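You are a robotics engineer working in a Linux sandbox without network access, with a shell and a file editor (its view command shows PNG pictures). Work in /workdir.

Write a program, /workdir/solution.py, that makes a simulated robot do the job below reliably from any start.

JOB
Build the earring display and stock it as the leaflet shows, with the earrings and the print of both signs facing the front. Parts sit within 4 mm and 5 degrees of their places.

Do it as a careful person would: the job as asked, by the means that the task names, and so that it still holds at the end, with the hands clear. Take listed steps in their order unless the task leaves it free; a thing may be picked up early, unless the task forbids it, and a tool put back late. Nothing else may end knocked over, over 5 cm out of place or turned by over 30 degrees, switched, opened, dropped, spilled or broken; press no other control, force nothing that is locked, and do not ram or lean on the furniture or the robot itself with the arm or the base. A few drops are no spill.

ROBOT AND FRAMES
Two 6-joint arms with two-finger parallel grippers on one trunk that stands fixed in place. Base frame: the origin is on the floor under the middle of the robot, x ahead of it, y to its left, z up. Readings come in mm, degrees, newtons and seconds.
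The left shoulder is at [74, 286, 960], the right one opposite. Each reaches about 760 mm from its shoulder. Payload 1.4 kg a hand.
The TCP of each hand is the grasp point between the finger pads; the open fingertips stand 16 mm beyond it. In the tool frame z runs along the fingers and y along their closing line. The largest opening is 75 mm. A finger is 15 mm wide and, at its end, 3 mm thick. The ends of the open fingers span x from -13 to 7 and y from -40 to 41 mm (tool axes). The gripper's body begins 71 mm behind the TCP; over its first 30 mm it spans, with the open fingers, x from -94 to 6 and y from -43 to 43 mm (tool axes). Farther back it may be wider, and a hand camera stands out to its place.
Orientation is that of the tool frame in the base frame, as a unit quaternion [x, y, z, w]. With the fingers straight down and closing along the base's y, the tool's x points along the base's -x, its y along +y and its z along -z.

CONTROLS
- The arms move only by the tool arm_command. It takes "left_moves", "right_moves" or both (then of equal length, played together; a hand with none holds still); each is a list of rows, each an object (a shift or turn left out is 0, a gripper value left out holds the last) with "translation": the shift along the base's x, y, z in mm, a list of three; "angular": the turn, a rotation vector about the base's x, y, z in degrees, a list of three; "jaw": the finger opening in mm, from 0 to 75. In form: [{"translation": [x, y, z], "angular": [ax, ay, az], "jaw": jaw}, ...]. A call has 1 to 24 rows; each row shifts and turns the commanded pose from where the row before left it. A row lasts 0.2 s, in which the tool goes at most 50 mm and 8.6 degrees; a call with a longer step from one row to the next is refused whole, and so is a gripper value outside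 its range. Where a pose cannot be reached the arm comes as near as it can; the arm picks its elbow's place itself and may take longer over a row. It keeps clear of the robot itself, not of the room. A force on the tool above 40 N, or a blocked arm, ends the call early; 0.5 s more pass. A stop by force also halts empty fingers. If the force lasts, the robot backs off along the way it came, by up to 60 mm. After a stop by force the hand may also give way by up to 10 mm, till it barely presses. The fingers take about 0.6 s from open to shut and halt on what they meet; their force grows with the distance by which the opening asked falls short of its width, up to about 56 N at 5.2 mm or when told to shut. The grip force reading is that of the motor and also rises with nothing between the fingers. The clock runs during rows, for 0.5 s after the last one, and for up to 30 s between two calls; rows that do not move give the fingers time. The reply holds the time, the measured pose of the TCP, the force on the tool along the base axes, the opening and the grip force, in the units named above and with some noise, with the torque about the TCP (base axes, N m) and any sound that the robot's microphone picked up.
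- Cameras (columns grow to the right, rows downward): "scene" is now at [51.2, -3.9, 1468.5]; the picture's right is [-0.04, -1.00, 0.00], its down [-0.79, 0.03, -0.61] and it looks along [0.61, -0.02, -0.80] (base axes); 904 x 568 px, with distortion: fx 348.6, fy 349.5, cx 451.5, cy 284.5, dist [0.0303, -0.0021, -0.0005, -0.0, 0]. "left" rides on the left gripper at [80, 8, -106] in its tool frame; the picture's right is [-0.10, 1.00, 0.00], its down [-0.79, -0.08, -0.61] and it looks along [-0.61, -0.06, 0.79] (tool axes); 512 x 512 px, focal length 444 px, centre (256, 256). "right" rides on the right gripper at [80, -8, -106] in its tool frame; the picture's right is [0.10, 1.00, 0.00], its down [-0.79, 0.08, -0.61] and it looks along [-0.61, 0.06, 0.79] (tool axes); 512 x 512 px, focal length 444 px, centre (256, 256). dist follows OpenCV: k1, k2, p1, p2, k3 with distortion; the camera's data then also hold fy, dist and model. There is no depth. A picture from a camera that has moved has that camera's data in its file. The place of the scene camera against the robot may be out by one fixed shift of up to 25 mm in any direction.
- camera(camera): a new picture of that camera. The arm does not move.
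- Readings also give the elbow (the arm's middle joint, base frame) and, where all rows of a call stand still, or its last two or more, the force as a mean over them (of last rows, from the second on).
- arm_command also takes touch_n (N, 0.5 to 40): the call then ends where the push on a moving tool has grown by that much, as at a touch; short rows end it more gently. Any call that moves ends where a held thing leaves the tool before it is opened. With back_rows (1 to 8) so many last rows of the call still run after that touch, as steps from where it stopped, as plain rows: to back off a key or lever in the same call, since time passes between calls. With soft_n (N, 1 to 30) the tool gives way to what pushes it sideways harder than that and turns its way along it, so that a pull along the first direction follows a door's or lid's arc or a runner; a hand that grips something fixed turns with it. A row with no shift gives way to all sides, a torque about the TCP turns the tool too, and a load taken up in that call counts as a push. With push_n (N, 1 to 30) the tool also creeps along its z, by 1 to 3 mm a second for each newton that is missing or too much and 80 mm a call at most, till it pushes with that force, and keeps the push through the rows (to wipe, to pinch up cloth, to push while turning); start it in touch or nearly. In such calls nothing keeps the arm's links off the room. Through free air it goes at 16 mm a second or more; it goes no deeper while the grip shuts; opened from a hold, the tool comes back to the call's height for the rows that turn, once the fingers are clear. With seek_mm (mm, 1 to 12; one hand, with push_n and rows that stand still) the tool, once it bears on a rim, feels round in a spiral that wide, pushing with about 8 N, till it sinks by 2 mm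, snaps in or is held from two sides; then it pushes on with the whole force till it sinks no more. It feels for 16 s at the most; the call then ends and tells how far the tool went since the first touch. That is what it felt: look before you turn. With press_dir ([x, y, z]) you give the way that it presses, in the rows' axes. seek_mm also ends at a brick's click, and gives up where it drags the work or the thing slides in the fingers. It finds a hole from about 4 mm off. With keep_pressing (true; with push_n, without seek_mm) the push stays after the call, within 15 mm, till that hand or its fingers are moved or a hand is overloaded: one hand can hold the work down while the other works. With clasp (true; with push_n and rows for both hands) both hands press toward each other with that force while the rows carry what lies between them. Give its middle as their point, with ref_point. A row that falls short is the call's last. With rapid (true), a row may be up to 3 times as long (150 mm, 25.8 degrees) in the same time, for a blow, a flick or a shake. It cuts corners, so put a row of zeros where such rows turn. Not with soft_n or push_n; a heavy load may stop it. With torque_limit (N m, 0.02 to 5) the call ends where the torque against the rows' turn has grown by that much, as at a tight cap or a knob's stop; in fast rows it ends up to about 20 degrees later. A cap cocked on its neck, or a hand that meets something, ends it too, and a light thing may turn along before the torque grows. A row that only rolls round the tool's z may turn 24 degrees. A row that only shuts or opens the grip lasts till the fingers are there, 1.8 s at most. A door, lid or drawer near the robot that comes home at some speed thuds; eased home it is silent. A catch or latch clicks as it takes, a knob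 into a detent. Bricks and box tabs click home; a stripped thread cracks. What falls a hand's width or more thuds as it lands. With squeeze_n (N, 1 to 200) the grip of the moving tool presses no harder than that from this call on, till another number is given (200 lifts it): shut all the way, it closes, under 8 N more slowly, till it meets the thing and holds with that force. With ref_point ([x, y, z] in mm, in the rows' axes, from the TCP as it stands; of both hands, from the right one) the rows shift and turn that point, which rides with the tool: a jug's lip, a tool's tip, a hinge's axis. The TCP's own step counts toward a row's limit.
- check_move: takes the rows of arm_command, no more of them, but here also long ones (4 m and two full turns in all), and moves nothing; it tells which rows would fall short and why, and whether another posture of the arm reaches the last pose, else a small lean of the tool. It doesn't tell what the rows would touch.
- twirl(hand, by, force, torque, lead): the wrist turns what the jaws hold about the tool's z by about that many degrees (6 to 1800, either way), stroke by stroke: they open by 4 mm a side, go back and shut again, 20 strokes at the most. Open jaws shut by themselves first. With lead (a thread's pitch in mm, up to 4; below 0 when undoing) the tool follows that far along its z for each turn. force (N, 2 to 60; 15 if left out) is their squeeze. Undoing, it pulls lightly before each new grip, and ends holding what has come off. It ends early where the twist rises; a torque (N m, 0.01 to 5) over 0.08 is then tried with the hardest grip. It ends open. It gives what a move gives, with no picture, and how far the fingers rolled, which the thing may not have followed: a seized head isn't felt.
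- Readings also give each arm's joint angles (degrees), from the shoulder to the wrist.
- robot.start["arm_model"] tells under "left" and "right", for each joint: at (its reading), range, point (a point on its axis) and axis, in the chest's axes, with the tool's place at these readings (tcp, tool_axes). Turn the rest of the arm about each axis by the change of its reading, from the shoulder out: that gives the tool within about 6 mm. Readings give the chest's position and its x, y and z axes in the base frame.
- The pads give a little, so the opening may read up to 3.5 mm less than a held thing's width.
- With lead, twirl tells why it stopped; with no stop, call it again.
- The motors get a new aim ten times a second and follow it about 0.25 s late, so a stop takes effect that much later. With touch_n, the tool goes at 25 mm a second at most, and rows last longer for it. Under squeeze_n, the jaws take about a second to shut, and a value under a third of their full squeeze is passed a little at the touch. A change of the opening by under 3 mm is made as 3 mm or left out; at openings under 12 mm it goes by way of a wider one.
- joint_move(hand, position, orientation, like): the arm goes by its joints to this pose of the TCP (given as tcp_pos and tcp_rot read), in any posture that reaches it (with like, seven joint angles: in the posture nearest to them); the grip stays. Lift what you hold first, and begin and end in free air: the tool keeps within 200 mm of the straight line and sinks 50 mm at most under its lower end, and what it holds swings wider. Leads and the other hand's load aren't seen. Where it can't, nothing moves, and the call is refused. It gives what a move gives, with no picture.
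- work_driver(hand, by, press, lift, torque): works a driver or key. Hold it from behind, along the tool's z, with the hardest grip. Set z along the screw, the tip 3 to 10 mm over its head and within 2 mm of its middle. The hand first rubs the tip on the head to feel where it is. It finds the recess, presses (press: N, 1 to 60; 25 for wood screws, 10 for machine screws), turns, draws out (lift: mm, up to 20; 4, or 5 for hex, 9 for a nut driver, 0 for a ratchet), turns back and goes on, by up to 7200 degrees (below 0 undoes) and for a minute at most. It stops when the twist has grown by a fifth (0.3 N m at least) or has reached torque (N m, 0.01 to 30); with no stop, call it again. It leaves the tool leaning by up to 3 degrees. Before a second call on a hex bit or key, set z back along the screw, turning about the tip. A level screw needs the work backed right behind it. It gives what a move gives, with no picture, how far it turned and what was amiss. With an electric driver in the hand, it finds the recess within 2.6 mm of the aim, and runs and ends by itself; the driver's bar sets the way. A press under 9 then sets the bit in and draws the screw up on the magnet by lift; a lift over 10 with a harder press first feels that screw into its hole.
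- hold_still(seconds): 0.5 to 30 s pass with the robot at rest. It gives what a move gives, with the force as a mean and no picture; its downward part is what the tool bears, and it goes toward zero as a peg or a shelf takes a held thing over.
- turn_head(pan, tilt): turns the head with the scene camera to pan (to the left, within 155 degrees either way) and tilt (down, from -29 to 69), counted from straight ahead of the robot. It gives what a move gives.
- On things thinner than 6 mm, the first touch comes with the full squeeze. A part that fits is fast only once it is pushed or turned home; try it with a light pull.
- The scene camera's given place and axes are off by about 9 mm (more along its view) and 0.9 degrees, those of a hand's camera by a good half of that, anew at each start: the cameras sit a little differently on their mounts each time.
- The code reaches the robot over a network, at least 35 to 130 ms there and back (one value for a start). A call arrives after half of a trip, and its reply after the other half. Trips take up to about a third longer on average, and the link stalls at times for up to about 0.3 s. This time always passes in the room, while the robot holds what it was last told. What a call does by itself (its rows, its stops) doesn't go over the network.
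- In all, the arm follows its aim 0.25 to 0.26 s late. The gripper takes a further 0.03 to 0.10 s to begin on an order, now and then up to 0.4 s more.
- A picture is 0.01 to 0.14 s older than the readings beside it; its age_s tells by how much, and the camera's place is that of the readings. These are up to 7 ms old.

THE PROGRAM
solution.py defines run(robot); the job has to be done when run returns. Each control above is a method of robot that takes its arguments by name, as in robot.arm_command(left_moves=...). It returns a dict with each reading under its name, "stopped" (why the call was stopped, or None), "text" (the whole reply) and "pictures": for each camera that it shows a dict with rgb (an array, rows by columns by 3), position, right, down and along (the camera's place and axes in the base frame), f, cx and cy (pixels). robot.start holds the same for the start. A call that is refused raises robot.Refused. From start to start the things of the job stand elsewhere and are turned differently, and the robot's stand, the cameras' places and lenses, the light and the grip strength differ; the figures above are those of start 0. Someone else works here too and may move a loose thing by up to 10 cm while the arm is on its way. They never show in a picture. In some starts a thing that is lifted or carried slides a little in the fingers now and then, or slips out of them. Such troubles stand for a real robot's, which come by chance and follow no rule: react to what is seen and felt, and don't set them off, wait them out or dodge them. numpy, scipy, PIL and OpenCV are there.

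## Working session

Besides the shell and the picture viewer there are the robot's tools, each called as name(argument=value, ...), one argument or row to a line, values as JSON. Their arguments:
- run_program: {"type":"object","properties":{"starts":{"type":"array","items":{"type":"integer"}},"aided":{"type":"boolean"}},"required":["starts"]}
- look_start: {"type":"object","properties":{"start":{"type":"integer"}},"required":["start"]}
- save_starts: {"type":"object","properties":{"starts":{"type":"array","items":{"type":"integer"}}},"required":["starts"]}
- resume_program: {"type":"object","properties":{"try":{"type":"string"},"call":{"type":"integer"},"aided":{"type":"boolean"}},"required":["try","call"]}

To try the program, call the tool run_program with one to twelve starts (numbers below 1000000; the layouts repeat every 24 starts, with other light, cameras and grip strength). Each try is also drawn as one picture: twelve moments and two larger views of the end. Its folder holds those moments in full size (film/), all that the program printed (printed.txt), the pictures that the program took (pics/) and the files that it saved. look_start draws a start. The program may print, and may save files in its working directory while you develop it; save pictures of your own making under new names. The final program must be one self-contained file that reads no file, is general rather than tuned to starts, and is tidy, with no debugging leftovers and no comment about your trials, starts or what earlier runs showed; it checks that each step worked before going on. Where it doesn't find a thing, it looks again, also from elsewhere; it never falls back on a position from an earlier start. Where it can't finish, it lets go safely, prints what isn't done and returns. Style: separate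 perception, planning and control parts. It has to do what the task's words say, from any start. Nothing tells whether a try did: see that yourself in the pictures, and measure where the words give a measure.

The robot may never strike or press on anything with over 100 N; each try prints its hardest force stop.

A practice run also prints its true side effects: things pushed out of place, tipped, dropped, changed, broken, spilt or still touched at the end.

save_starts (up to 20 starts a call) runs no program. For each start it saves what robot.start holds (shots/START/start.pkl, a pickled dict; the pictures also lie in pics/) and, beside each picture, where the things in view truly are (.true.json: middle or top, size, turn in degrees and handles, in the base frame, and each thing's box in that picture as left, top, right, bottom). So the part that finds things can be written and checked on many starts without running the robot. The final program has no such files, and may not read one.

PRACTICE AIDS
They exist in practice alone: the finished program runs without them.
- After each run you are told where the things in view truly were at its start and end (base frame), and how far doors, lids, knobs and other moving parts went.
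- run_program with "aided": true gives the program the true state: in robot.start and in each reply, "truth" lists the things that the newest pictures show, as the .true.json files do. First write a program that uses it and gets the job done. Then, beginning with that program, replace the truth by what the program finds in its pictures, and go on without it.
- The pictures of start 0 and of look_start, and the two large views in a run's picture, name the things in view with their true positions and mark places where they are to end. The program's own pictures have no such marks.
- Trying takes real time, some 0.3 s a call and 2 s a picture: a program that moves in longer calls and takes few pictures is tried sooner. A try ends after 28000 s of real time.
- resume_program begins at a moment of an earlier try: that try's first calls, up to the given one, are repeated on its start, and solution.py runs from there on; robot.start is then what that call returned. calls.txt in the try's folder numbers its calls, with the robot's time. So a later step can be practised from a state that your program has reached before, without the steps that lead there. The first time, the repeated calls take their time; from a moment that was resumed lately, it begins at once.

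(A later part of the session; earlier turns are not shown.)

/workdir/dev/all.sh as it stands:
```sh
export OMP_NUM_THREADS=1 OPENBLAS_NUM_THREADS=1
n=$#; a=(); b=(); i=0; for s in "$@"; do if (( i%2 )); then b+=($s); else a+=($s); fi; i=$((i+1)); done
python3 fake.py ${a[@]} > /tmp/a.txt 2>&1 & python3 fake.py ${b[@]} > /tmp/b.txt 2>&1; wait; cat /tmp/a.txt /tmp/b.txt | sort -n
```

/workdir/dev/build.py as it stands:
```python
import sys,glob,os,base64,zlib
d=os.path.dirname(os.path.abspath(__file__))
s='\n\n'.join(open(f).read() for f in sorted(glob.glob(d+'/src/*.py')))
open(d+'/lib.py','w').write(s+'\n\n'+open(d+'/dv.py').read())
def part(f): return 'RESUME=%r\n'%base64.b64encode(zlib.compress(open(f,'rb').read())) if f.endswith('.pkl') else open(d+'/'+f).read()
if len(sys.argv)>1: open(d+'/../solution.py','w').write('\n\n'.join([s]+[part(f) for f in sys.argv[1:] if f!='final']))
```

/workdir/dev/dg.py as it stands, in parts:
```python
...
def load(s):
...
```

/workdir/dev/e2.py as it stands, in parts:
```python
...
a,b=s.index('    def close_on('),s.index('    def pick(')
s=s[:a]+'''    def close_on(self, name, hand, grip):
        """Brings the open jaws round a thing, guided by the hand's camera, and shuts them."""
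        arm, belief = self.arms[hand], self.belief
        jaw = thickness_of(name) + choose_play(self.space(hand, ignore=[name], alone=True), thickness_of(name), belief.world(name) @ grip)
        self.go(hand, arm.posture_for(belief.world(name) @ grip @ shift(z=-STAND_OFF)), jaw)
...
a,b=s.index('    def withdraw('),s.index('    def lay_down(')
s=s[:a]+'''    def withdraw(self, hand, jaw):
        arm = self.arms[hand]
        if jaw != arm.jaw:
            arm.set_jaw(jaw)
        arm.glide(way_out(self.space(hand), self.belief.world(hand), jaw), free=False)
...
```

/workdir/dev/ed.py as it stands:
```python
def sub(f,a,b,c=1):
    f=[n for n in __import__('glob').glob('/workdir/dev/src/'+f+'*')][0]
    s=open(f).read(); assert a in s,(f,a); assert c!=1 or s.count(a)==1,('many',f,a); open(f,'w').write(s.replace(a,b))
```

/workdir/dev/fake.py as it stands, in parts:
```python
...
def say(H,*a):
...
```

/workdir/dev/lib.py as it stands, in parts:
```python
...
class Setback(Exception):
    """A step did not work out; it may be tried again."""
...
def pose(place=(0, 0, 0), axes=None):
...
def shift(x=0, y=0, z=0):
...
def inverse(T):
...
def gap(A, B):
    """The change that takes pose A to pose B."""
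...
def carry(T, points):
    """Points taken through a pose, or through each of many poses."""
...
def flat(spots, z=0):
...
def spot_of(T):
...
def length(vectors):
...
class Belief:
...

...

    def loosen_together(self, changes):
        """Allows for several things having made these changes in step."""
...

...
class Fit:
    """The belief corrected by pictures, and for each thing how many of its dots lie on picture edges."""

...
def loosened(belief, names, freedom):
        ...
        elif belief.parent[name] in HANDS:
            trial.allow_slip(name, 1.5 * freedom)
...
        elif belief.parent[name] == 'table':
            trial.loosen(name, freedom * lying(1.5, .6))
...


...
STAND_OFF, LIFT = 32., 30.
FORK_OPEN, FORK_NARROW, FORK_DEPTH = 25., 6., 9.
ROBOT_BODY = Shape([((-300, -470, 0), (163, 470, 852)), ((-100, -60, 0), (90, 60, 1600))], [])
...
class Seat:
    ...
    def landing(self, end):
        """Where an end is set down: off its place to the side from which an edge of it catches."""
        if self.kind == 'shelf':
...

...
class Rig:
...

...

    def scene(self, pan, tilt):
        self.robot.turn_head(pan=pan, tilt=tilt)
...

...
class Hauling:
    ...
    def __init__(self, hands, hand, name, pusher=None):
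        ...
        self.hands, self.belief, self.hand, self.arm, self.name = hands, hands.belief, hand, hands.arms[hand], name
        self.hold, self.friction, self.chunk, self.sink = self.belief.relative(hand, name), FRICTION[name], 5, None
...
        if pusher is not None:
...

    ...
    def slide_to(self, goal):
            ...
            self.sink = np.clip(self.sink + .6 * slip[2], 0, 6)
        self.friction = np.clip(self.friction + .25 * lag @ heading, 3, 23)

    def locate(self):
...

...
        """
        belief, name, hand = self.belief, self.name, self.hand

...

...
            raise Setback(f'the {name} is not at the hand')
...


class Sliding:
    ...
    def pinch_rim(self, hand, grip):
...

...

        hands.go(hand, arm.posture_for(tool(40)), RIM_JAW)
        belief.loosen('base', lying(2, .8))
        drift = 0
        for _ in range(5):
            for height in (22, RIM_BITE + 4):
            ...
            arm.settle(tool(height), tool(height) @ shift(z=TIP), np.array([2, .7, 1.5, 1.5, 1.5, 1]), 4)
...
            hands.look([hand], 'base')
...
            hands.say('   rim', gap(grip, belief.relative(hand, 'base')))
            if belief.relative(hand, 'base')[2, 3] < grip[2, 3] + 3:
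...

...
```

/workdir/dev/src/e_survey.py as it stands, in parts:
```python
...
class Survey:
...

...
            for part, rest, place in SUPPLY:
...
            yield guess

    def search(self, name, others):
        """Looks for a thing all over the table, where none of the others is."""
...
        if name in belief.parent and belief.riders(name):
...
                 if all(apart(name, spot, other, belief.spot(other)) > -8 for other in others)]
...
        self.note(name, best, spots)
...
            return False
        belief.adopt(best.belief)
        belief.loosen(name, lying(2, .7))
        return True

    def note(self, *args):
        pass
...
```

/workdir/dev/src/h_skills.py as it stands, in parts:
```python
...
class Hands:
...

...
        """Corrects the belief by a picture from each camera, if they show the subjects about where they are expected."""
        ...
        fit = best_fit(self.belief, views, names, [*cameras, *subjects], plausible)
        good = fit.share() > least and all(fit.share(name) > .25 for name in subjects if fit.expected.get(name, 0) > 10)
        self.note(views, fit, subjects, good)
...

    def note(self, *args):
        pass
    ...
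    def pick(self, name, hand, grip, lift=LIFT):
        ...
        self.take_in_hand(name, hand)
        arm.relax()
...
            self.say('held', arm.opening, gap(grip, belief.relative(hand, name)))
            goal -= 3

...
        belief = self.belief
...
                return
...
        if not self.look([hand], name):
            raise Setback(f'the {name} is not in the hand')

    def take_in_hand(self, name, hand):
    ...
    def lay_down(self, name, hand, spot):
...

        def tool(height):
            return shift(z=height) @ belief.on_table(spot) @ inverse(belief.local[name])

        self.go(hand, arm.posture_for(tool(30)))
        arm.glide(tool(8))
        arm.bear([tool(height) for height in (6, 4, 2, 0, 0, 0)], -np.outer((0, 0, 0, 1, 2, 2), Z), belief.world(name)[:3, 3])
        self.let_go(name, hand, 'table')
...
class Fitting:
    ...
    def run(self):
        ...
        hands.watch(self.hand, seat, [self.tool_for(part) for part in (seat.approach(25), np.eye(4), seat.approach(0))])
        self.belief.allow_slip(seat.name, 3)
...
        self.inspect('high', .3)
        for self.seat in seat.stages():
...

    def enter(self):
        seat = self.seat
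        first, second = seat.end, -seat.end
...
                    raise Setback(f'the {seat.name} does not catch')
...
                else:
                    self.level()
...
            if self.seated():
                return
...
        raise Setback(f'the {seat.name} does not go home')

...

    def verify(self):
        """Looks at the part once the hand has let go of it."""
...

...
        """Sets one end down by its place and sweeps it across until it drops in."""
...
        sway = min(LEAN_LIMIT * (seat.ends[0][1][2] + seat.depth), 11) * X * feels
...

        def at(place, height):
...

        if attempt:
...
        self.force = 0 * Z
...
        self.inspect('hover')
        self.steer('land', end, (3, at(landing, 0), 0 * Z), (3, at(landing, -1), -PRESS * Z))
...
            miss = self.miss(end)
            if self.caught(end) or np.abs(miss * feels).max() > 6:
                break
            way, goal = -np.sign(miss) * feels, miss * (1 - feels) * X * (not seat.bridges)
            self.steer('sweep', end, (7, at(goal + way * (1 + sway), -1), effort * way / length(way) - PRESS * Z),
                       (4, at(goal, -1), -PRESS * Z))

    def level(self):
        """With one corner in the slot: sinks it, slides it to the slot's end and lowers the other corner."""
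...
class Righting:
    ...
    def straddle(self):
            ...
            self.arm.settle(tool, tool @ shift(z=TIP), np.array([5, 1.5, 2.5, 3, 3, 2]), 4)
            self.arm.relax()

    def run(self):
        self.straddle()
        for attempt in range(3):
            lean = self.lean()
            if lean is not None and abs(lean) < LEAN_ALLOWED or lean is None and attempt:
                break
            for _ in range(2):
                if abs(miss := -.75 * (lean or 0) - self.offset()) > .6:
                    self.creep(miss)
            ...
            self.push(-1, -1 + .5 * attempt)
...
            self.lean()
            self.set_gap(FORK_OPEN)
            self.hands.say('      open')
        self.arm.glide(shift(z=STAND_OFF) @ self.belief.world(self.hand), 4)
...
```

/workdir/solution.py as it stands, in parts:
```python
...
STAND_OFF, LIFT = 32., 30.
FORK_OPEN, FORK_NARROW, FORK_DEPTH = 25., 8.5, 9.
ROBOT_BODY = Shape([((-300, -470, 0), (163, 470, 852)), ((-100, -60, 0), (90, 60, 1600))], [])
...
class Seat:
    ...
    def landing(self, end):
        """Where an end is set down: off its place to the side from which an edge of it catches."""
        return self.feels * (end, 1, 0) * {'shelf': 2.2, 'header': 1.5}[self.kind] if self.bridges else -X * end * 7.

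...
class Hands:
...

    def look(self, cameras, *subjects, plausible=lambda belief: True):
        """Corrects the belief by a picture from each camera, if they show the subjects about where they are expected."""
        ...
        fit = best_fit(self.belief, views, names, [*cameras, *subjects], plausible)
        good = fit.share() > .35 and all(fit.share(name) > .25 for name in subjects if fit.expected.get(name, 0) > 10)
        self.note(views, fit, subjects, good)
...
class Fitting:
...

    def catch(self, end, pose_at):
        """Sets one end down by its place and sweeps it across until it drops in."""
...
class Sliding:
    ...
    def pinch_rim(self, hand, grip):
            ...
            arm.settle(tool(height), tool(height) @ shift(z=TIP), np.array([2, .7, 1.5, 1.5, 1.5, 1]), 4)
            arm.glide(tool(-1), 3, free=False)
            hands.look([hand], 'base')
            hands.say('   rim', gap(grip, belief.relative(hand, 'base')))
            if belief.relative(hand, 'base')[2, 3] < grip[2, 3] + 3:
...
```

```bash
cd /workdir/dev; cat > /tmp/e1.py <<'EOF'
import sys
sys.path.insert(0,'/workdir/dev')
from ed import sub
# survey
f='/workdir/dev/src/e_survey.py'; s=open(f).read()
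a=s.index('    def search(self, name, others):'); b=s.index('    def note(self')
s=s[:a]+'''    def guesses(self, name, spot):
        """Beliefs with a thing at a spot, each way round that looks alike from above."""
        for spin in {'shelf': [0], 'card rest': [0, 90, 180, 270]}.get(kind_of(name), [0, 180]):
            guess = self.belief.copy()
            guess.sighted(name, spot + (0, 0, spin), self.view.frame)
            guess.loosen(name, lying(6, 3) * (kind_of(name) not in SLOTS))
            for part, rest, place in SUPPLY:
                if rest == name and name not in self.belief.parent:
                    guess.put(part, rest, place, IN_REST.get(kind_of(part), IN_REST['other']))
            yield guess

    def search(self, name, others):
        """Looks for a thing all over the table, where none of the others is."""
        belief, fits = self.belief, []
        if name in belief.parent and belief.riders(name):
            fits += [self.fit(loosened(belief, [name], freedom), name) for freedom in (8, 25)]
        spots = [spot for spot in self.proposals(kind_of(name), 16)
                 if all(apart(name, spot, other, belief.spot(other)) > -8 for other in others)]
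        for spot in spots[:8]:
            if all(fit.share() < .58 for fit in fits):
                fits += [self.fit(guess, name) for guess in self.guesses(name, spot)]
        best = max(fits, key=Fit.share, default=None)
        self.note(name, best, spots)
        if best is None or best.share() < .48:
            return False
        belief.adopt(best.belief)
        belief.loosen(name, lying(2, .7))
        return True

'''+s[b:]
open(f,'w').write(s)
# slip
sub('c_b','''    def loosen_together(self, changes):''','''    def allow_slide(self, name, way):
        """Allows for a held thing having slid down between the pads by some such way."""
        self.loosen_together({name: np.r_[way * self.world(name)[2, :3], 0, 0, 0]})

    def loosen_together(self, changes):''')
sub('d_v','''            trial.allow_slip(name, 1.5 * freedom)
''','''            trial.allow_slip(name, 1.5 * freedom)
            trial.allow_slide(name, freedom ** 2)
''')
sub('h_s','''        arm.relax()
        if lift:
            arm.glide(shift(z=lift) @ belief.world(hand), 5, free=False)
        if not self.look([hand], name):
            raise Setback(f'the {name} is not in the hand')
        self.say('held', arm.opening, gap(grip, belief.relative(hand, name)))
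''','''        arm.relax()
        goal = belief.world(name)[2, 3] + lift
        while (short := goal - belief.world(name)[2, 3]) > 9:
            arm.glide(shift(z=min(short, lift)) @ belief.world(hand), 5, free=False)
            self.find_in_hand(name, hand)
            self.say('held', arm.opening, gap(grip, belief.relative(hand, name)))
            goal -= 3

    def find_in_hand(self, name, hand):
        """Sees how a thing sits between the fingers; it may have slid down a long way."""
        belief = self.belief
        held, down = belief.local[name], -belief.world(name)[2, :3]
        for slide in (0, 10, 20):
            belief.local[name] = held @ pose(slide * down)
            belief.allow_slide(name, 1 + slide / 5)
            if self.look([hand], name, least=.48):
                return
        belief.local[name] = held
        if not self.look([hand], name):
            raise Setback(f'the {name} is not in the hand')
''')
sub('h_s','def look(self, cameras, *subjects, plausible=lambda belief: True):','def look(self, cameras, *subjects, plausible=lambda belief: True, least=.35):')
sub('h_s','good = fit.share() > .35 and all','good = fit.share() > least and all')
sub('h_s','''        self.belief.allow_slip(seat.name, 3)
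''','''        self.belief.allow_slip(seat.name, 3)
        self.belief.allow_slide(seat.name, 3)
''')
# shelf retries
f='/workdir/dev/src/h_skills.py'; s=open(f).read()
a=s.index('    def catch(self, end, pose_at):'); b=s.index('    def level(self):')
s=s[:a]+'''    def catch(self, end, attempt):
        """Sets one end down by its place and sweeps it across until it drops in."""
        seat, feels, leads = self.seat, self.seat.feels, end == self.seat.end
        sway = min(LEAN_LIMIT * (seat.ends[0][1][2] + seat.depth), 11) * X * feels
        landing, hover, other_height = seat.landing(seat.end), seat.hover, seat.depth / 2 - 1
        if attempt and not leads:
            # The end that is in would jam if it lay much lower than this one.
            landing, hover, other_height = landing * ((1, -.5)[attempt % 2], .6, 0), 4, other_height + 2.5

        def at(place, height):
            place = seat.home(self.belief, end) + place + Z * (seat.depth + height)
            return seat.slanted(end, place, *(place[1:] + (0, seat.rise) if leads else (0, other_height)), seat.roll)

        if attempt:
            self.arm.glide(self.tool_for(at(self.miss(end) * (1, 1, 0), hover)), 3, free=False)
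        self.force = 0 * Z
        self.arm.glide(self.tool_for(at(landing, hover)), 4, free=leads)
        self.inspect('hover')
        self.steer('land', end, (3, at(landing, 0), 0 * Z), (3, at(landing, -1), -PRESS * Z))
        for effort in (2, 3, 3.5)[:3 if leads else 2]:
            miss = self.miss(end)
            if self.caught(end) or np.abs(miss * feels).max() > 6:
                break
            way, goal = -np.sign(miss) * feels, miss * (1 - feels) * X * (not seat.bridges)
            self.steer('sweep', end, (7, at(goal + way * (1 + sway), -1), effort * way / length(way) - PRESS * Z),
                       (4, at(goal, -1), -PRESS * Z))

'''+s[b:]
a=s.index('    def enter(self):'); b=s.index('    def verify(self):')
s=s[:a]+'''    def enter(self):
        seat = self.seat
        first, second = seat.end, -seat.end
        tried = {first: 0, second: 0}
        for presses in range(4):
            while not seat.holds(self.belief):
                end = second if self.caught(first) else first
                if tried[end] == 6:
                    self.draw_out()
                    raise Setback(f'the {seat.name} does not catch')
                if end == first or seat.bridges:
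                    self.catch(end, tried[end])
                else:
                    self.level()
                tried[end] += 1
            if not self.seated():
                self.press_home(3 + presses)
            if self.seated():
                return
        self.draw_out()
        raise Setback(f'the {seat.name} does not go home')

    def draw_out(self):
        """Lifts the part level out of its seat, so that it takes nothing along."""
        self.arm.glide(self.tool_for(shift(z=self.seat.depth + 8)), 2, free=False)

'''+s[b:]
open(f,'w').write(s)
sub('f_s','''        return self.feels * (end, 1, 0) * {'shelf': 2.2, 'header': 1.5}[self.kind] if self.bridges else -X * end * 7.''',
'''        if self.kind == 'shelf':
            return np.array([2.2 * end, 1.2 if self.ends[0][1][2] == STEP_TOP[-1] else 2.2, 0])
        return self.feels * (end, 1, 0) * 1.5 if self.bridges else -X * end * 7.''')
# fork
sub('f_p','25., 8.5, 9.','25., 6., 9.')
sub('h_s','''            self.set_gap(FORK_OPEN)
''','''            self.hands.rig.wait(1.5)
            self.lean()
            self.set_gap(FORK_OPEN)
''')
sub('g_c','''    def scene(self, pan, tilt):''','''    def wait(self, seconds):
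        self.take(self.robot.hold_still(seconds=seconds))

    def scene(self, pan, tilt):''')
# rim
sub('i_s','''        def tool(height):
            return shift(z=height) @ belief.world('base') @ grip

        hands.go(hand, arm.posture_for(tool(40)), RIM_JAW)
        belief.loosen('base', lying(2, .8))
        for _ in range(4):''','''        def tool(height, aside=0):
            return shift(z=height) @ belief.world('base') @ grip @ shift(y=aside)

        hands.go(hand, arm.posture_for(tool(40)), RIM_JAW)
        belief.loosen('base', lying(2, .8))
        drift = 0
        for _ in range(5):''')
sub('i_s','''            arm.glide(tool(-1), 3, free=False)
            hands.look([hand], 'base')
''','''            arm.glide(tool(-2, -drift), 3, free=False)
            hands.look([hand], 'base')
            drift = np.clip(drift + .8 * gap(grip, belief.relative(hand, 'base'))[1], -4, 4)
''')
sub('i_s','''        self.arm.relax()
        belief.local[name] = flat(spot_of(belief.world(hand) @ inverse(self.hold)))
        belief.loosen(name, lying(3, 2))
        seen = self.hands.look([hand], name)
        slip = carry(belief.relative(hand, name), TIP * Z) - carry(self.hold, TIP * Z)
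        lag = stride(belief.spot(name), goal)
        self.hands.say('   slide', way, 'lag', lag, 'F', float(self.friction), 'slip', slip, self.arm.opening)
        if not seen:
            raise Setback(f'the {name} is not at the hand')
''','''        self.arm.relax()
        slip = self.locate()
        lag = stride(belief.spot(name), goal)
        self.hands.say('   slide', way, 'lag', lag, 'F', float(self.friction), 'slip', slip, self.arm.opening)
''')
sub('i_s','''        self.friction = np.clip(self.friction + .25 * lag @ heading, 3, 23)
''','''        self.friction = np.clip(self.friction + .25 * lag @ heading, 3, 23)

    def locate(self):
        """Finds the thing at the hand, and tells how far the fingertips have slipped on it.

        So near a view, from an arm that has been under load, says nothing sure about the arm itself.
        """
        belief, name, hand = self.belief, self.name, self.hand

        def slip(guess):
            return carry(guess.relative(hand, name), TIP * Z) - carry(self.hold, TIP * Z)

        belief.put(name, 'table', flat(spot_of(belief.world(hand) @ inverse(self.hold))), lying(3, 2))
        if self.arm.opening < self.width / 2:
            raise Setback(f'the {name} has slipped out of the hand')
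        before = belief.copy()
        belief.loosen(name, lying(2, 1))
        if not self.hands.look([hand], name, plausible=lambda guess: slip(guess)[2] > -6):
            raise Setback(f'the {name} is not at the hand')
        slipped, seen = slip(belief), belief.relative(name, hand)
        belief.adopt(before)
        belief.local[name] = flat(spot_of(belief.world(hand) @ seen))
        return slipped
''')
sub('i_s','''FRICTION[name], 5, None
        if pusher is not None:
            self.hold, self.friction, self.chunk, self.sink = pusher, 3., 3, 1.5''','''FRICTION[name], 5, None
        self.width = self.arm.opening
        if pusher is not None:
            self.hold, self.friction, self.chunk, self.sink, self.width = pusher, 3., 3, 1.5, -1''')
EOF
python3 /tmp/e1.py; python3 build.py; grep -n "def \|^class " fake.py | head -40; cat dv.py | head -30
```

```text
4:class FakeBench:
5:    def __init__(s,B,e,r):
8:class FakeRobot:
9:    def __init__(s): s.start=None
10:def make(s):
19:def put_joints(a,q):
25:def set_jaw(a,j,squeeze=200): a.jaw=j; a.belief.opening[a.hand]=j if j else {31.:26.5}.get(a.opening,0)
26:def grips(H,h,n): H.arms[h].jaw=0; H.belief.opening[h]=thickness_of(n); return True
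29:def look(H,cams,*subjects,**k):
36:def say(H,*a):
42:def catch(F,end,pose_at): F.arm.glide(F.tool_for(pose_at(F.seat.landing(F.seat.end)+Z*(F.seat.depth+F.seat.hover)))); F.arm.glide(F.tool_for(np.eye(4)))
# development helpers (not part of the program)
import pickle,sys,time,os
np.set_printoptions(precision=2,suppress=True,linewidth=200)
TRUE_NAME={'display base':'base','stepped side':'side','display shelf':'shelf','header sign':'header','price sign':'price','card rest':'card rest','slotted rest':'side rest'}
def truth_list(T):
    T=T['things'] if isinstance(T,dict) else T
    return [('card' if 'earring card' in t['name'] else TRUE_NAME[t['name']],t) for t in T if 'earring card' in t['name'] or t['name'] in TRUE_NAME]
def from_truth(belief,T,noise=0,spread=(5,1.5)):
    L=truth_list(T); P=lambda t:flat((*t['centre'][:2],t['yaw'])); of=lambda k:[t for a,t in L if a==k]
    nz=lambda:nudge(RANDOM.normal(0,1,6)*[1,1,0,0,0,.2]*noise)
    for t in of('base'): belief.put('base','table',P(t)@nz(),lying(*spread))
    for i,t in enumerate(of('shelf')): belief.put('shelf %d'%(i+1),'table',P(t)@nz(),lying(*spread))
    s=of('side')
    if len(s)==2: belief.put('side rest','table',flat((*np.mean([t['centre'][:2] for t in s],0),s[0]['yaw']))@nz(),lying(*spread))
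    for t in of('header'):
        c=of('card'); belief.put('card rest','table',flat((*np.mean([k['centre'][:2] for k in c],0),t['yaw']))@shift(0,70.5)@nz(),lying(*spread))
    for n,r,l in SUPPLY:
        if r in belief.parent: belief.put(n,r,l,[.3,.6,.1,.1,.6,.2] if kind_of(n)=='side' else [.6,.3,.1,1.5,.1,.4])
def draw_fit(view,fits,k=1.5,text=''):
    im=cv2.resize(view.image.clip(0,255).astype(np.uint8),None,fx=k,fy=k,interpolation=cv2.INTER_CUBIC)
    m=cv2.resize(view.mask.astype(np.uint8),im.shape[1::-1]); cv2.drawContours(im,cv2.findContours(m,cv2.RETR_LIST,cv2.CHAIN_APPROX_SIMPLE)[0],-1,(80,80,255),1)
    for f in fits:
        if not hasattr(f,'spots'): continue
        for u,t in zip(f.spots.pixels[f.spots.camera==view.camera],f.trust[f.spots.camera==view.camera]): cv2.circle(im,tuple(((u+.5)*k-.5).round().astype(int)),1,(0,255,0) if t>.3 else (255,0,0),-1 if k>1.9 else 0)
    if view.camera!='scene': im=im[::-1,::-1].copy()
    for i,t in enumerate(text.split('\n')): cv2.putText(im,t,(4,14+14*i),0,.45,(255,255,0),1)
    return im
def save_sheet(ims,cols,out='/tmp/s.png'):
    h=max(i.shape[0] for i in ims); w=max(i.shape[1] for i in ims); ims=[np.pad(i,((0,h-i.shape[0]),(0,w-i.shape[1]),(0,0))) for i in ims]; ims+=[ims[0]*0]*(-len(ims)%cols)
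    cv2.imwrite(out,np.vstack([np.hstack(ims[i:i+cols]) for i in range(0,len(ims),cols)])[:,:,::-1])
```

save_starts(
  starts=[100,101,102,103,104,105,106,107,108,109,110,111,112,113,114,115,116,117,118,119],
)

```text
shots/100: start.pkl, pics/000_scene.true.json, pics/000_right.true.json, pics/000_left.true.json
shots/101: start.pkl, pics/000_scene.true.json, pics/000_right.true.json, pics/000_left.true.json
shots/102: start.pkl, pics/000_scene.true.json, pics/000_right.true.json, pics/000_left.true.json
shots/103: start.pkl, pics/000_scene.true.json, pics/000_right.true.json, pics/000_left.true.json
shots/104: start.pkl, pics/000_scene.true.json, pics/000_right.true.json, pics/000_left.true.json
shots/105: start.pkl, pics/000_scene.true.json, pics/000_right.true.json, pics/000_left.true.json
shots/106: start.pkl, pics/000_scene.true.json, pics/000_right.true.json, pics/000_left.true.json
shots/107: start.pkl, pics/000_scene.true.json, pics/000_right.true.json, pics/000_left.true.json
shots/108: start.pkl, pics/000_scene.true.json, pics/000_right.true.json, pics/000_left.true.json
shots/109: start.pkl, pics/000_scene.true.json, pics/000_right.true.json, pics/000_left.true.json
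shots/110: start.pkl, pics/000_scene.true.json, pics/000_right.true.json, pics/000_left.true.json
shots/111: start.pkl, pics/000_scene.true.json, pics/000_right.true.json, pics/000_left.true.json
shots/112: start.pkl, pics/000_scene.true.json, pics/000_right.true.json, pics/000_left.true.json
shots/113: start.pkl, pics/000_scene.true.json, pics/000_right.true.json, pics/000_left.true.json
shots/114: start.pkl, pics/000_scene.true.json, pics/000_right.true.json, pics/000_left.true.json
shots/115: start.pkl, pics/000_scene.true.json, pics/000_right.true.json, pics/000_left.true.json
shots/116: start.pkl, pics/000_scene.true.json, pics/000_right.true.json, pics/000_left.true.json
shots/117: start.pkl, pics/000_scene.true.json, pics/000_right.true.json, pics/000_left.true.json
shots/118: start.pkl, pics/000_scene.true.json, pics/000_right.true.json, pics/000_left.true.json
shots/119: start.pkl, pics/000_scene.true.json, pics/000_right.true.json, pics/000_left.true.json
```

save_starts(
  starts=[120,121,122,123,124,125,126,127,128,129,130,131,132,133,134,135,136,137,138,139],
)

```text
shots/120: start.pkl, pics/000_scene.true.json, pics/000_right.true.json, pics/000_left.true.json
shots/121: start.pkl, pics/000_scene.true.json, pics/000_right.true.json, pics/000_left.true.json
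shots/122: start.pkl, pics/000_scene.true.json, pics/000_right.true.json, pics/000_left.true.json
shots/123: start.pkl, pics/000_scene.true.json, pics/000_right.true.json, pics/000_left.true.json
shots/124: start.pkl, pics/000_scene.true.json, pics/000_right.true.json, pics/000_left.true.json
shots/125: start.pkl, pics/000_scene.true.json, pics/000_right.true.json, pics/000_left.true.json
shots/126: start.pkl, pics/000_scene.true.json, pics/000_right.true.json, pics/000_left.true.json
shots/127: start.pkl, pics/000_scene.true.json, pics/000_right.true.json, pics/000_left.true.json
shots/128: start.pkl, pics/000_scene.true.json, pics/000_right.true.json, pics/000_left.true.json
shots/129: start.pkl, pics/000_scene.true.json, pics/000_right.true.json, pics/000_left.true.json
shots/130: start.pkl, pics/000_scene.true.json, pics/000_right.true.json, pics/000_left.true.json
shots/131: start.pkl, pics/000_scene.true.json, pics/000_right.true.json, pics/000_left.true.json
shots/132: start.pkl, pics/000_scene.true.json, pics/000_right.true.json, pics/000_left.true.json
shots/133: start.pkl, pics/000_scene.true.json, pics/000_right.true.json, pics/000_left.true.json
shots/134: start.pkl, pics/000_scene.true.json, pics/000_right.true.json, pics/000_left.true.json
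shots/135: start.pkl, pics/000_scene.true.json, pics/000_right.true.json, pics/000_left.true.json
shots/136: start.pkl, pics/000_scene.true.json, pics/000_right.true.json, pics/000_left.true.json
shots/137: start.pkl, pics/000_scene.true.json, pics/000_right.true.json, pics/000_left.true.json
shots/138: start.pkl, pics/000_scene.true.json, pics/000_right.true.json, pics/000_left.true.json
shots/139: start.pkl, pics/000_scene.true.json, pics/000_right.true.json, pics/000_left.true.json
```

```bash
cd /workdir/dev; cat > s3.py <<'EOF'
from s1 import *
import json,glob
class R:
    def __init__(s,st): s.start=st
for a in sys.argv[1:]:
    if '_' in a: p,T=scene_of(a); B=fresh()
    else:
        st=pickle.load(open(f'../shots/{a}/start.pkl','rb')); p=st['pictures']['scene']; T=json.load(open(f'../shots/{a}/pics/000_scene.true.json')); B=Rig(R(st)).belief
    t=time.time(); S=Survey(B,p); sh=[]
    def note(s,n,b,sp): sh.append('%.2f/%d'%(b.share(),np.argmin([length(q[:2]-b.belief.spot(n)[:2]) for q in sp])) if b and sp else '-')
    Survey.note=note
    miss=S.locate(); e=errs(B,T); bad=[w for w in e.replace(' rest','R').split() if 'NONE' in w or ('[' in w and (np.abs(eval(w.split(':')[1]))>(32,32,6)).any())]
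    col=''
    if 'card rest' in B.parent:
        c=S.card_colours(); L=[t for k,t in truth_list(T) if k=='card']
        for k in CARDS:
            q=B.world(k)[:2,3]; t_=min(L,key=lambda t:length(q-t['centre'][:2]))
            if length(q-t_['centre'][:2])<35 and c[k] not in t_['name']: col+=' WRONG '+k
    print(a,' '.join(sh),bad,col,'t%.0f'%(time.time()-t),flush=True)
EOF
export OMP_NUM_THREADS=1 OPENBLAS_NUM_THREADS=1
python3 s3.py $(seq 100 127) > /tmp/a.txt 2>&1 & python3 s3.py $(seq 128 139) $(cd ../runs; ls -d 027* 028* 030* 031* 032*) > /tmp/b.txt 2>&1; wait; cat /tmp/a.txt /tmp/b.txt
```

```text
100 0.62/0 0.31/6 0.21/0 0.63/0 0.63/1 0.23/7 ['sideR:NONE', 'base:NONE', '3:NONE']  t8
101 0.66/1 0.37/3 0.79/1 0.72/0 0.78/0 0.29/6 ['sideR:NONE', '3:NONE']  t8
102 0.62/0 0.34/7 0.78/0 0.65/0 0.60/0 0.27/5 ['sideR:NONE', '3:NONE']  t7
103 0.65/0 0.60/0 0.84/0 0.74/0 0.26/7 0.26/7 ['sideR:[-297,-805,-72]', '2:NONE', '3:NONE']  t7
104 0.61/0 0.46/0 0.32/2 0.41/3 0.41/3 0.41/3 ['sideR:NONE', 'base:NONE', '1:NONE', '2:NONE', '3:NONE']  t7
105 0.62/0 0.67/0 0.81/0 0.77/0 0.80/0 0.80/0 []  t7
106 0.62/2 0.36/0 0.85/1 0.78/0 0.82/0 0.80/0 ['sideR:NONE']  WRONG card 5 WRONG card 6 t8
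107 0.65/2 0.36/3 0.38/0 0.74/0 0.29/5 0.29/5 ['sideR:NONE', 'base:NONE', '2:NONE', '3:NONE']  t7
108 0.62/0 0.32/0 0.69/3 0.79/0 0.72/0 0.77/0 ['sideR:NONE']  t7
109 0.61/0 0.33/4 0.83/0 0.79/0 0.76/4 0.71/5 ['sideR:NONE']  t7
110 0.62/3 0.36/6 0.78/0 0.78/0 0.63/0 0.24/6 ['sideR:NONE', '3:NONE']  t7
111 0.64/0 0.34/3 0.19/5 0.76/0 0.84/0 0.70/0 ['sideR:NONE', 'base:NONE']  t8
112 0.60/1 0.26/6 0.42/2 0.74/0 0.65/5 0.24/2 ['sideR:NONE', 'base:NONE', '3:NONE']  t8
113 0.64/1 0.57/0 0.26/4 0.77/0 0.32/1 0.32/1 ['base:NONE', '2:NONE', '3:NONE']  t8
114 0.64/1 0.68/1 0.67/0 0.68/0 0.71/0 0.76/0 []  t7
115 0.60/0 0.36/0 0.36/0 0.69/0 0.68/0 0.74/1 ['sideR:NONE', 'base:NONE']  t7
116 0.68/0 0.36/0 0.21/7 0.70/0 0.71/0 0.42/2 ['sideR:NONE', 'base:NONE', '3:NONE']  t8
117 0.74/0 0.43/1 0.26/0 0.65/0 0.71/0 0.26/7 ['sideR:NONE', 'base:NONE', '3:NONE']  WRONG card 5 WRONG card 6 t7
118 0.62/0 0.34/2 0.82/0 0.77/0 0.75/0 0.22/2 ['sideR:NONE', '3:NONE']  t8
119 0.65/0 0.39/1 0.72/1 0.76/0 0.69/0 0.74/3 ['sideR:NONE']  t8
120 0.59/1 0.74/0 0.75/0 0.74/0 0.75/0 0.74/0 []  t7
121 0.59/0 0.73/0 0.79/0 0.69/0 0.69/0 0.68/0 []  t7
122 0.63/13 0.34/6 0.75/0 0.63/0 0.74/0 0.35/0 ['sideR:NONE', '3:NONE']  t8
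123 0.63/2 0.34/5 0.22/1 0.25/3 0.25/3 0.25/3 ['sideR:NONE', 'base:NONE', '1:NONE', '2:NONE', '3:NONE']  t8
124 0.68/0 0.50/3 0.41/5 0.72/0 0.74/0 0.63/1 ['base:NONE', '3:[291,181,39]']  t7
125 0.65/1 0.43/0 0.41/2 0.78/0 0.78/0 0.37/4 ['sideR:NONE', 'base:NONE', '3:NONE']  t7
126 0.66/3 0.39/1 0.32/4 0.80/0 0.44/5 0.44/5 ['sideR:NONE', 'base:NONE', '2:NONE', '3:NONE']  t8
127 0.69/0 0.37/3 0.78/0 0.78/0 0.75/2 0.37/0 ['sideR:NONE', '3:NONE']  WRONG card 2 WRONG card 5 t6
128 0.65/1 0.68/0 0.74/0 0.71/0 0.76/0 0.76/0 []  t7
129 0.62/0 0.35/7 0.24/7 0.68/4 0.32/5 0.32/5 ['sideR:NONE', 'base:NONE', '1:[157,284,29]', '2:NONE', '3:NONE']  t8
130 0.65/1 0.48/4 0.25/6 0.78/0 0.82/0 0.74/0 ['base:NONE']  t8
131 0.64/2 0.37/0 0.81/5 0.72/3 0.67/4 0.36/0 ['sideR:NONE', '1:[21,198,18]', '3:NONE']  t8
132 0.65/1 0.34/0 0.69/2 0.72/0 0.74/0 0.63/0 ['sideR:NONE']  t7
133 0.65/0 0.36/2 0.83/1 0.79/0 0.73/0 0.00/6 ['sideR:NONE', '3:NONE']  t7
134 0.62/3 0.39/7 0.24/0 0.75/0 0.25/7 0.25/7 ['sideR:NONE', 'base:NONE', '2:NONE', '3:NONE']  t8
135 0.64/0 0.54/6 0.22/3 0.79/0 0.74/0 0.33/0 ['sideR:[-69,-33,19]', 'base:NONE', '3:NONE']  t7
136 0.63/1 0.37/6 0.79/5 0.71/0 0.71/2 0.32/0 ['sideR:NONE', '3:NONE']  t8
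137 0.60/0 0.44/7 0.77/0 0.71/0 0.75/0 0.17/7 ['sideR:NONE', '3:NONE']  t8
138 0.65/1 0.77/0 0.84/0 0.77/0 0.75/0 0.80/0 []  t7
139 0.65/0 0.43/3 0.23/3 0.68/0 0.72/0 0.28/0 ['sideR:NONE', 'base:NONE', '3:NONE']  t7
027_start26 0.58/1 0.68/0 0.66/1 0.75/0 0.75/0 0.73/0 []  t7
027_start32 0.62/0 0.72/0 0.75/0 0.72/0 0.77/0 0.74/0 []  t7
027_start5 0.64/1 0.73/0 0.82/0 0.72/0 0.74/0 0.78/0 []  t7
028_start27 0.60/3 0.71/0 0.74/0 0.76/0 0.73/0 0.75/0 []  t7
028_start31 0.61/1 0.68/0 0.74/0 0.69/0 0.70/0 0.71/0 []  t6
028_start50 0.62/1 0.76/0 0.81/0 0.77/0 0.75/0 0.74/0 []  t7
030_start52 0.67/0 0.71/0 0.74/0 0.69/0 0.71/0 0.73/0 []  t7
031_start33 0.63/1 0.73/0 0.78/0 0.77/0 0.81/0 0.78/0 []  t7
032_start38 0.64/3 0.71/1 0.77/0 0.71/0 0.73/0 0.78/0 []  t7
032_start55 0.65/0 0.73/2 0.77/0 0.76/0 0.76/0 0.79/0 []  t8
```

```bash
cd /workdir/dev; cat > s4.py <<'EOF'
from s1 import *
import json,glob
class R:
    def __init__(s,st): s.start=st
for a in sys.argv[1:]:
    if '_' in a: p,T=scene_of(a); B=fresh()
    else:
        st=pickle.load(open(f'../shots/{a}/start.pkl','rb')); p=st['pictures']['scene']; B=Rig(R(st)).belief
    S=Survey(B,p); S.search('card rest',[])
    face = grid(np.arange(-22, 23, 4), (-1,), np.arange(24, 57, 4)); P=np.array([carry(B.world(card), face) for card in CARDS])
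    c=S.colours_at(P); r=np.median(np.log((c[..., 0] + 15) / (c[..., 1] + 15)), axis=1)
    vis=min(S.view.shows(carry(inverse(B.world(S.view.frame)),q)).mean() for q in P); s=np.sort(r)
    print(a,'%.1f'%vis,'%.2f %.2f'%(s[2]-s[1],s[4]-s[3]),end=' | ')
EOF
export OMP_NUM_THREADS=1 OPENBLAS_NUM_THREADS=1
python3 s4.py $(seq 100 125) > /tmp/a.txt 2>&1 & python3 s4.py $(seq 126 139) $(cd ../runs; ls -d 027* 028* 030* 031* 032*) > /tmp/b.txt 2>&1; wait; cat /tmp/a.txt /tmp/b.txt; sed -n 19,60p fake.py
```

```text
100 1.0 0.79 0.31 | 101 1.0 0.94 0.38 | 102 1.0 0.72 0.34 | 103 0.0 0.86 0.44 | 104 0.0 0.77 0.43 | 105 1.0 0.87 0.31 | 106 0.0 0.95 0.05 | 107 1.0 0.81 0.31 | 108 1.0 0.91 0.35 | 109 1.0 0.87 0.41 | 110 1.0 0.80 0.31 | 111 1.0 0.85 0.36 | 112 1.0 0.91 0.33 | 113 1.0 0.88 0.33 | 114 1.0 0.82 0.30 | 115 0.0 0.86 0.32 | 116 1.0 0.80 0.36 | 117 0.0 0.10 0.02 | 118 0.0 0.86 0.37 | 119 1.0 0.86 0.33 | 120 1.0 0.70 0.29 | 121 1.0 0.77 0.35 | 122 1.0 0.88 0.32 | 123 1.0 0.86 0.32 | 124 0.0 0.64 0.19 | 125 1.0 0.90 0.37 | 126 1.0 0.89 0.40 | 127 0.0 0.75 0.06 | 128 1.0 0.86 0.40 | 129 1.0 0.90 0.31 | 130 1.0 0.92 0.34 | 131 1.0 0.79 0.39 | 132 1.0 0.90 0.34 | 133 0.0 0.79 0.40 | 134 1.0 0.89 0.31 | 135 0.0 0.90 0.36 | 136 1.0 0.84 0.31 | 137 1.0 0.83 0.38 | 138 1.0 0.88 0.24 | 139 0.0 0.90 0.38 | 027_start26 1.0 0.97 0.32 | 027_start32 1.0 0.83 0.30 | 027_start5 1.0 0.91 0.32 | 028_start27 1.0 0.89 0.38 | 028_start31 1.0 0.78 0.34 | 028_start50 1.0 0.99 0.31 | 030_start52 1.0 0.78 0.23 | 031_start33 1.0 0.95 0.34 | 032_start38 1.0 0.85 0.37 | 032_start55 1.0 0.88 0.33 | def put_joints(a,q):
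    sl=joint_slack(a.belief.as_read(a.hand,np.array(q))).min(); a.belief.read[a.hand]=a.belief.as_read(a.hand,q[-1]); a.belief.read[a.hand]+=q[-1]-a.joints
    if sl<0: LOG.append('LIMIT%s%.0f'%(a.hand[0],sl))
Arm.move=lambda a,q,free=True:put_joints(a,q)
Arm.bear=lambda a,t,l,p:put_joints(a,a.posture_for(np.array(t)))
Arm.relax=lambda a:None
def set_jaw(a,j,squeeze=200): a.jaw=j; a.belief.opening[a.hand]=j if j else {31.:26.5}.get(a.opening,0)
def grips(H,h,n): H.arms[h].jaw=0; H.belief.opening[h]=thickness_of(n); return True
Hands.grips=grips
Arm.set_jaw=set_jaw
def look(H,cams,*subjects,**k):
    B=H.belief; names=list(dict.fromkeys(n for s in subjects for n in steady_family(B,s)))
    for h in cams:
        B2,c=foresee(B,h,B.true_joints(h),names); B.cov=B2.cov
        if c<15: LOG.append('fewdots%d'%c)
    return True
Hands.look=look; Hands.truth=lambda *a:''
def say(H,*a):
    if a[0] in('INSTALL','STAND','DRAW'): LOG.append('%s%s:%s%.0f'%(a[0][0] if a[0][0]!='I' else '',a[1][:2],a[2][0],a[3]))
    if a[0] in('RIM','PUSH'): LOG.append('%s%s%d'%(a[0],a[1][0],a[2]))
    if a[0] in('PARK','STAGE'): LOG.append(a[0])
    if a[0]=='WORKPLACE': LOG.append(str(a[2].round().astype(int)))
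Hands.say=say; lib.card_lean=lambda *a:6.; Arm.swing=lambda a,w:a.glide(pose(w)@a.belief.world(a.hand))
def catch(F,end,pose_at): F.arm.glide(F.tool_for(pose_at(F.seat.landing(F.seat.end)+Z*(F.seat.depth+F.seat.hover)))); F.arm.glide(F.tool_for(np.eye(4)))
Fitting.catch=catch
for s in [int(a) for a in sys.argv[1:]]:
    LOG.clear(); t=time.time(); job=make(s); B=job.belief; col=dict(zip(CARDS,'teal white pink teal pink white'.split())); job.rest_home=B.spot('card rest')
    try:
        job.place_base(seats_in_order(B,col))
        job.seats=seats_in_order(B,col)
        for seat in job.seats: job.install(seat)
        job.return_rest(); job.leaning_cards()
        for c in CARDS: B.local[c]=upright(B,c,6)
        for c in CARDS: job.hands.stand_up(c)
        for h in HANDS: job.hands.park(h)
    except Setback as e: LOG.append('FAIL '+str(e)); pickle.dump((B.__dict__,job.bench),open('/tmp/fail%d.pkl'%s,'wb'))
    print(s,' '.join(LOG),'t%.0f'%(time.time()-t),flush=True)
```

```bash
cd /workdir/dev; python3 - <<'EOF'
from ed import sub
sub('e_s','self.proposals(kind_of(name), 16)','self.proposals(kind_of(name), 20)')
sub('e_s','for spot in spots[:8]:','for spot in spots[:12]:')
s=open('fake.py').read()
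s=s.replace("def catch(F,end,pose_at): F.arm.glide(F.tool_for(pose_at(F.seat.landing(F.seat.end)+Z*(F.seat.depth+F.seat.hover))));","def catch(F,end,attempt): F.arm.glide(F.tool_for(F.seat.approach(7)));")
s=s.replace("Arm.swing=lambda a,w:","Rig.wait=lambda *a:0; Arm.creep=lambda a,w:").replace("job.hands.stand_up(c)","job.stand_up(c)")
open('fake.py','w').write(s)
EOF
python3 build.py dv.py rec.py; bash all.sh 12 23 | cut -c1-400
```

```text
12 [385  80 267] PARK RIMl23 RIMl36 si:l3 si:l4 sh:l4 sh:l4 sh:l5 ca:r5 ca:r5 ca:r4 Dca:r1 STAGE ca:r3 ca:l3 ca:r4 ca:r4 pr:r3 he:r6 PUSHr13 Sca:l2 Sca:l2 Sca:l2 Sca:l2 Sca:l2 Sca:l2 t69
23 [385  50 270] PARK RIMl47 si:l3 si:l3 sh:l4 sh:l5 sh:l5 ca:r4 ca:r5 ca:r3 ca:r8 ca:r3 Dca:r1 ca:r3 pr:r3 he:r7 PUSHr15 Sca:l2 Sca:l2 Sca:l2 Sca:l2 Sca:l2 Sca:l2 t73
```

```bash
cd /workdir/dev; ls; wc -l src/*; ls ../runs | tail -8; cat build.py
```

```text
a2.py
all.sh
build.py
c1.py
c2.py
c3.py
cal1.pkl
cal2.pkl
cal3.pkl
cl.py
cl2.py
d20.py
dg.py
dv.py
e1.py
e10.py
e2.py
e3.py
e4.py
e5.py
e6.py
e7.py
e8.py
e9.py
ed.py
edges.py
exp.py
f0.py
f1.py
f2.py
fake.py
fan.py
fc.py
g0.py
geo0.py
geo1.py
jl.py
k1.py
k2.py
k3.py
k4.py
kin0.py
lay.py
layouts.pkl
le.py
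le2.py
lib.py
ln.py
ln2.py
m0.py
m1.py
m2.py
m3.py
m4.py
m5.py
m6.py
m7.py
mounts.pkl
p1.py
pathchk.py
pk.py
placed.pkl
q1.py
q2.py
q3.py
q4.py
q5.py
q6.py
q7.py
reach.py
rec.py
rf.py
s0.py
s1.py
s2.py
s3.py
s4.py
sh.py
sheet.py
src
st1.py
st2.py
t0.py
t1.py
t2.py
tl.py
tq.py
v0.py
w1.py
w2.py
w3.py
xlib.py
z1.py
z2.py
   120 src/a_geometry.py
   314 src/b_models.py
   199 src/c_belief.py
   283 src/d_vision.py
   176 src/e_survey.py
   268 src/f_planning.py
   138 src/f_seats.py
   188 src/f_workplace.py
   198 src/g_control.py
   450 src/h_skills.py
   166 src/i_sliding.py
   198 src/j_job.py
  2698 total
028_start27
028_start31
028_start50
029_start52
030_start52
031_start33
032_start38
032_start55
import sys,glob,os,base64,zlib
d=os.path.dirname(os.path.abspath(__file__))
s='\n\n'.join(open(f).read() for f in sorted(glob.glob(d+'/src/*.py')))
open(d+'/lib.py','w').write(s+'\n\n'+open(d+'/dv.py').read())
def part(f): return 'RESUME=%r\n'%base64.b64encode(zlib.compress(open(f,'rb').read())) if f.endswith('.pkl') else open(d+'/'+f).read()
if len(sys.argv)>1: open(d+'/../solution.py','w').write('\n\n'.join([s]+[part(f) for f in sys.argv[1:] if f!='final']))
```

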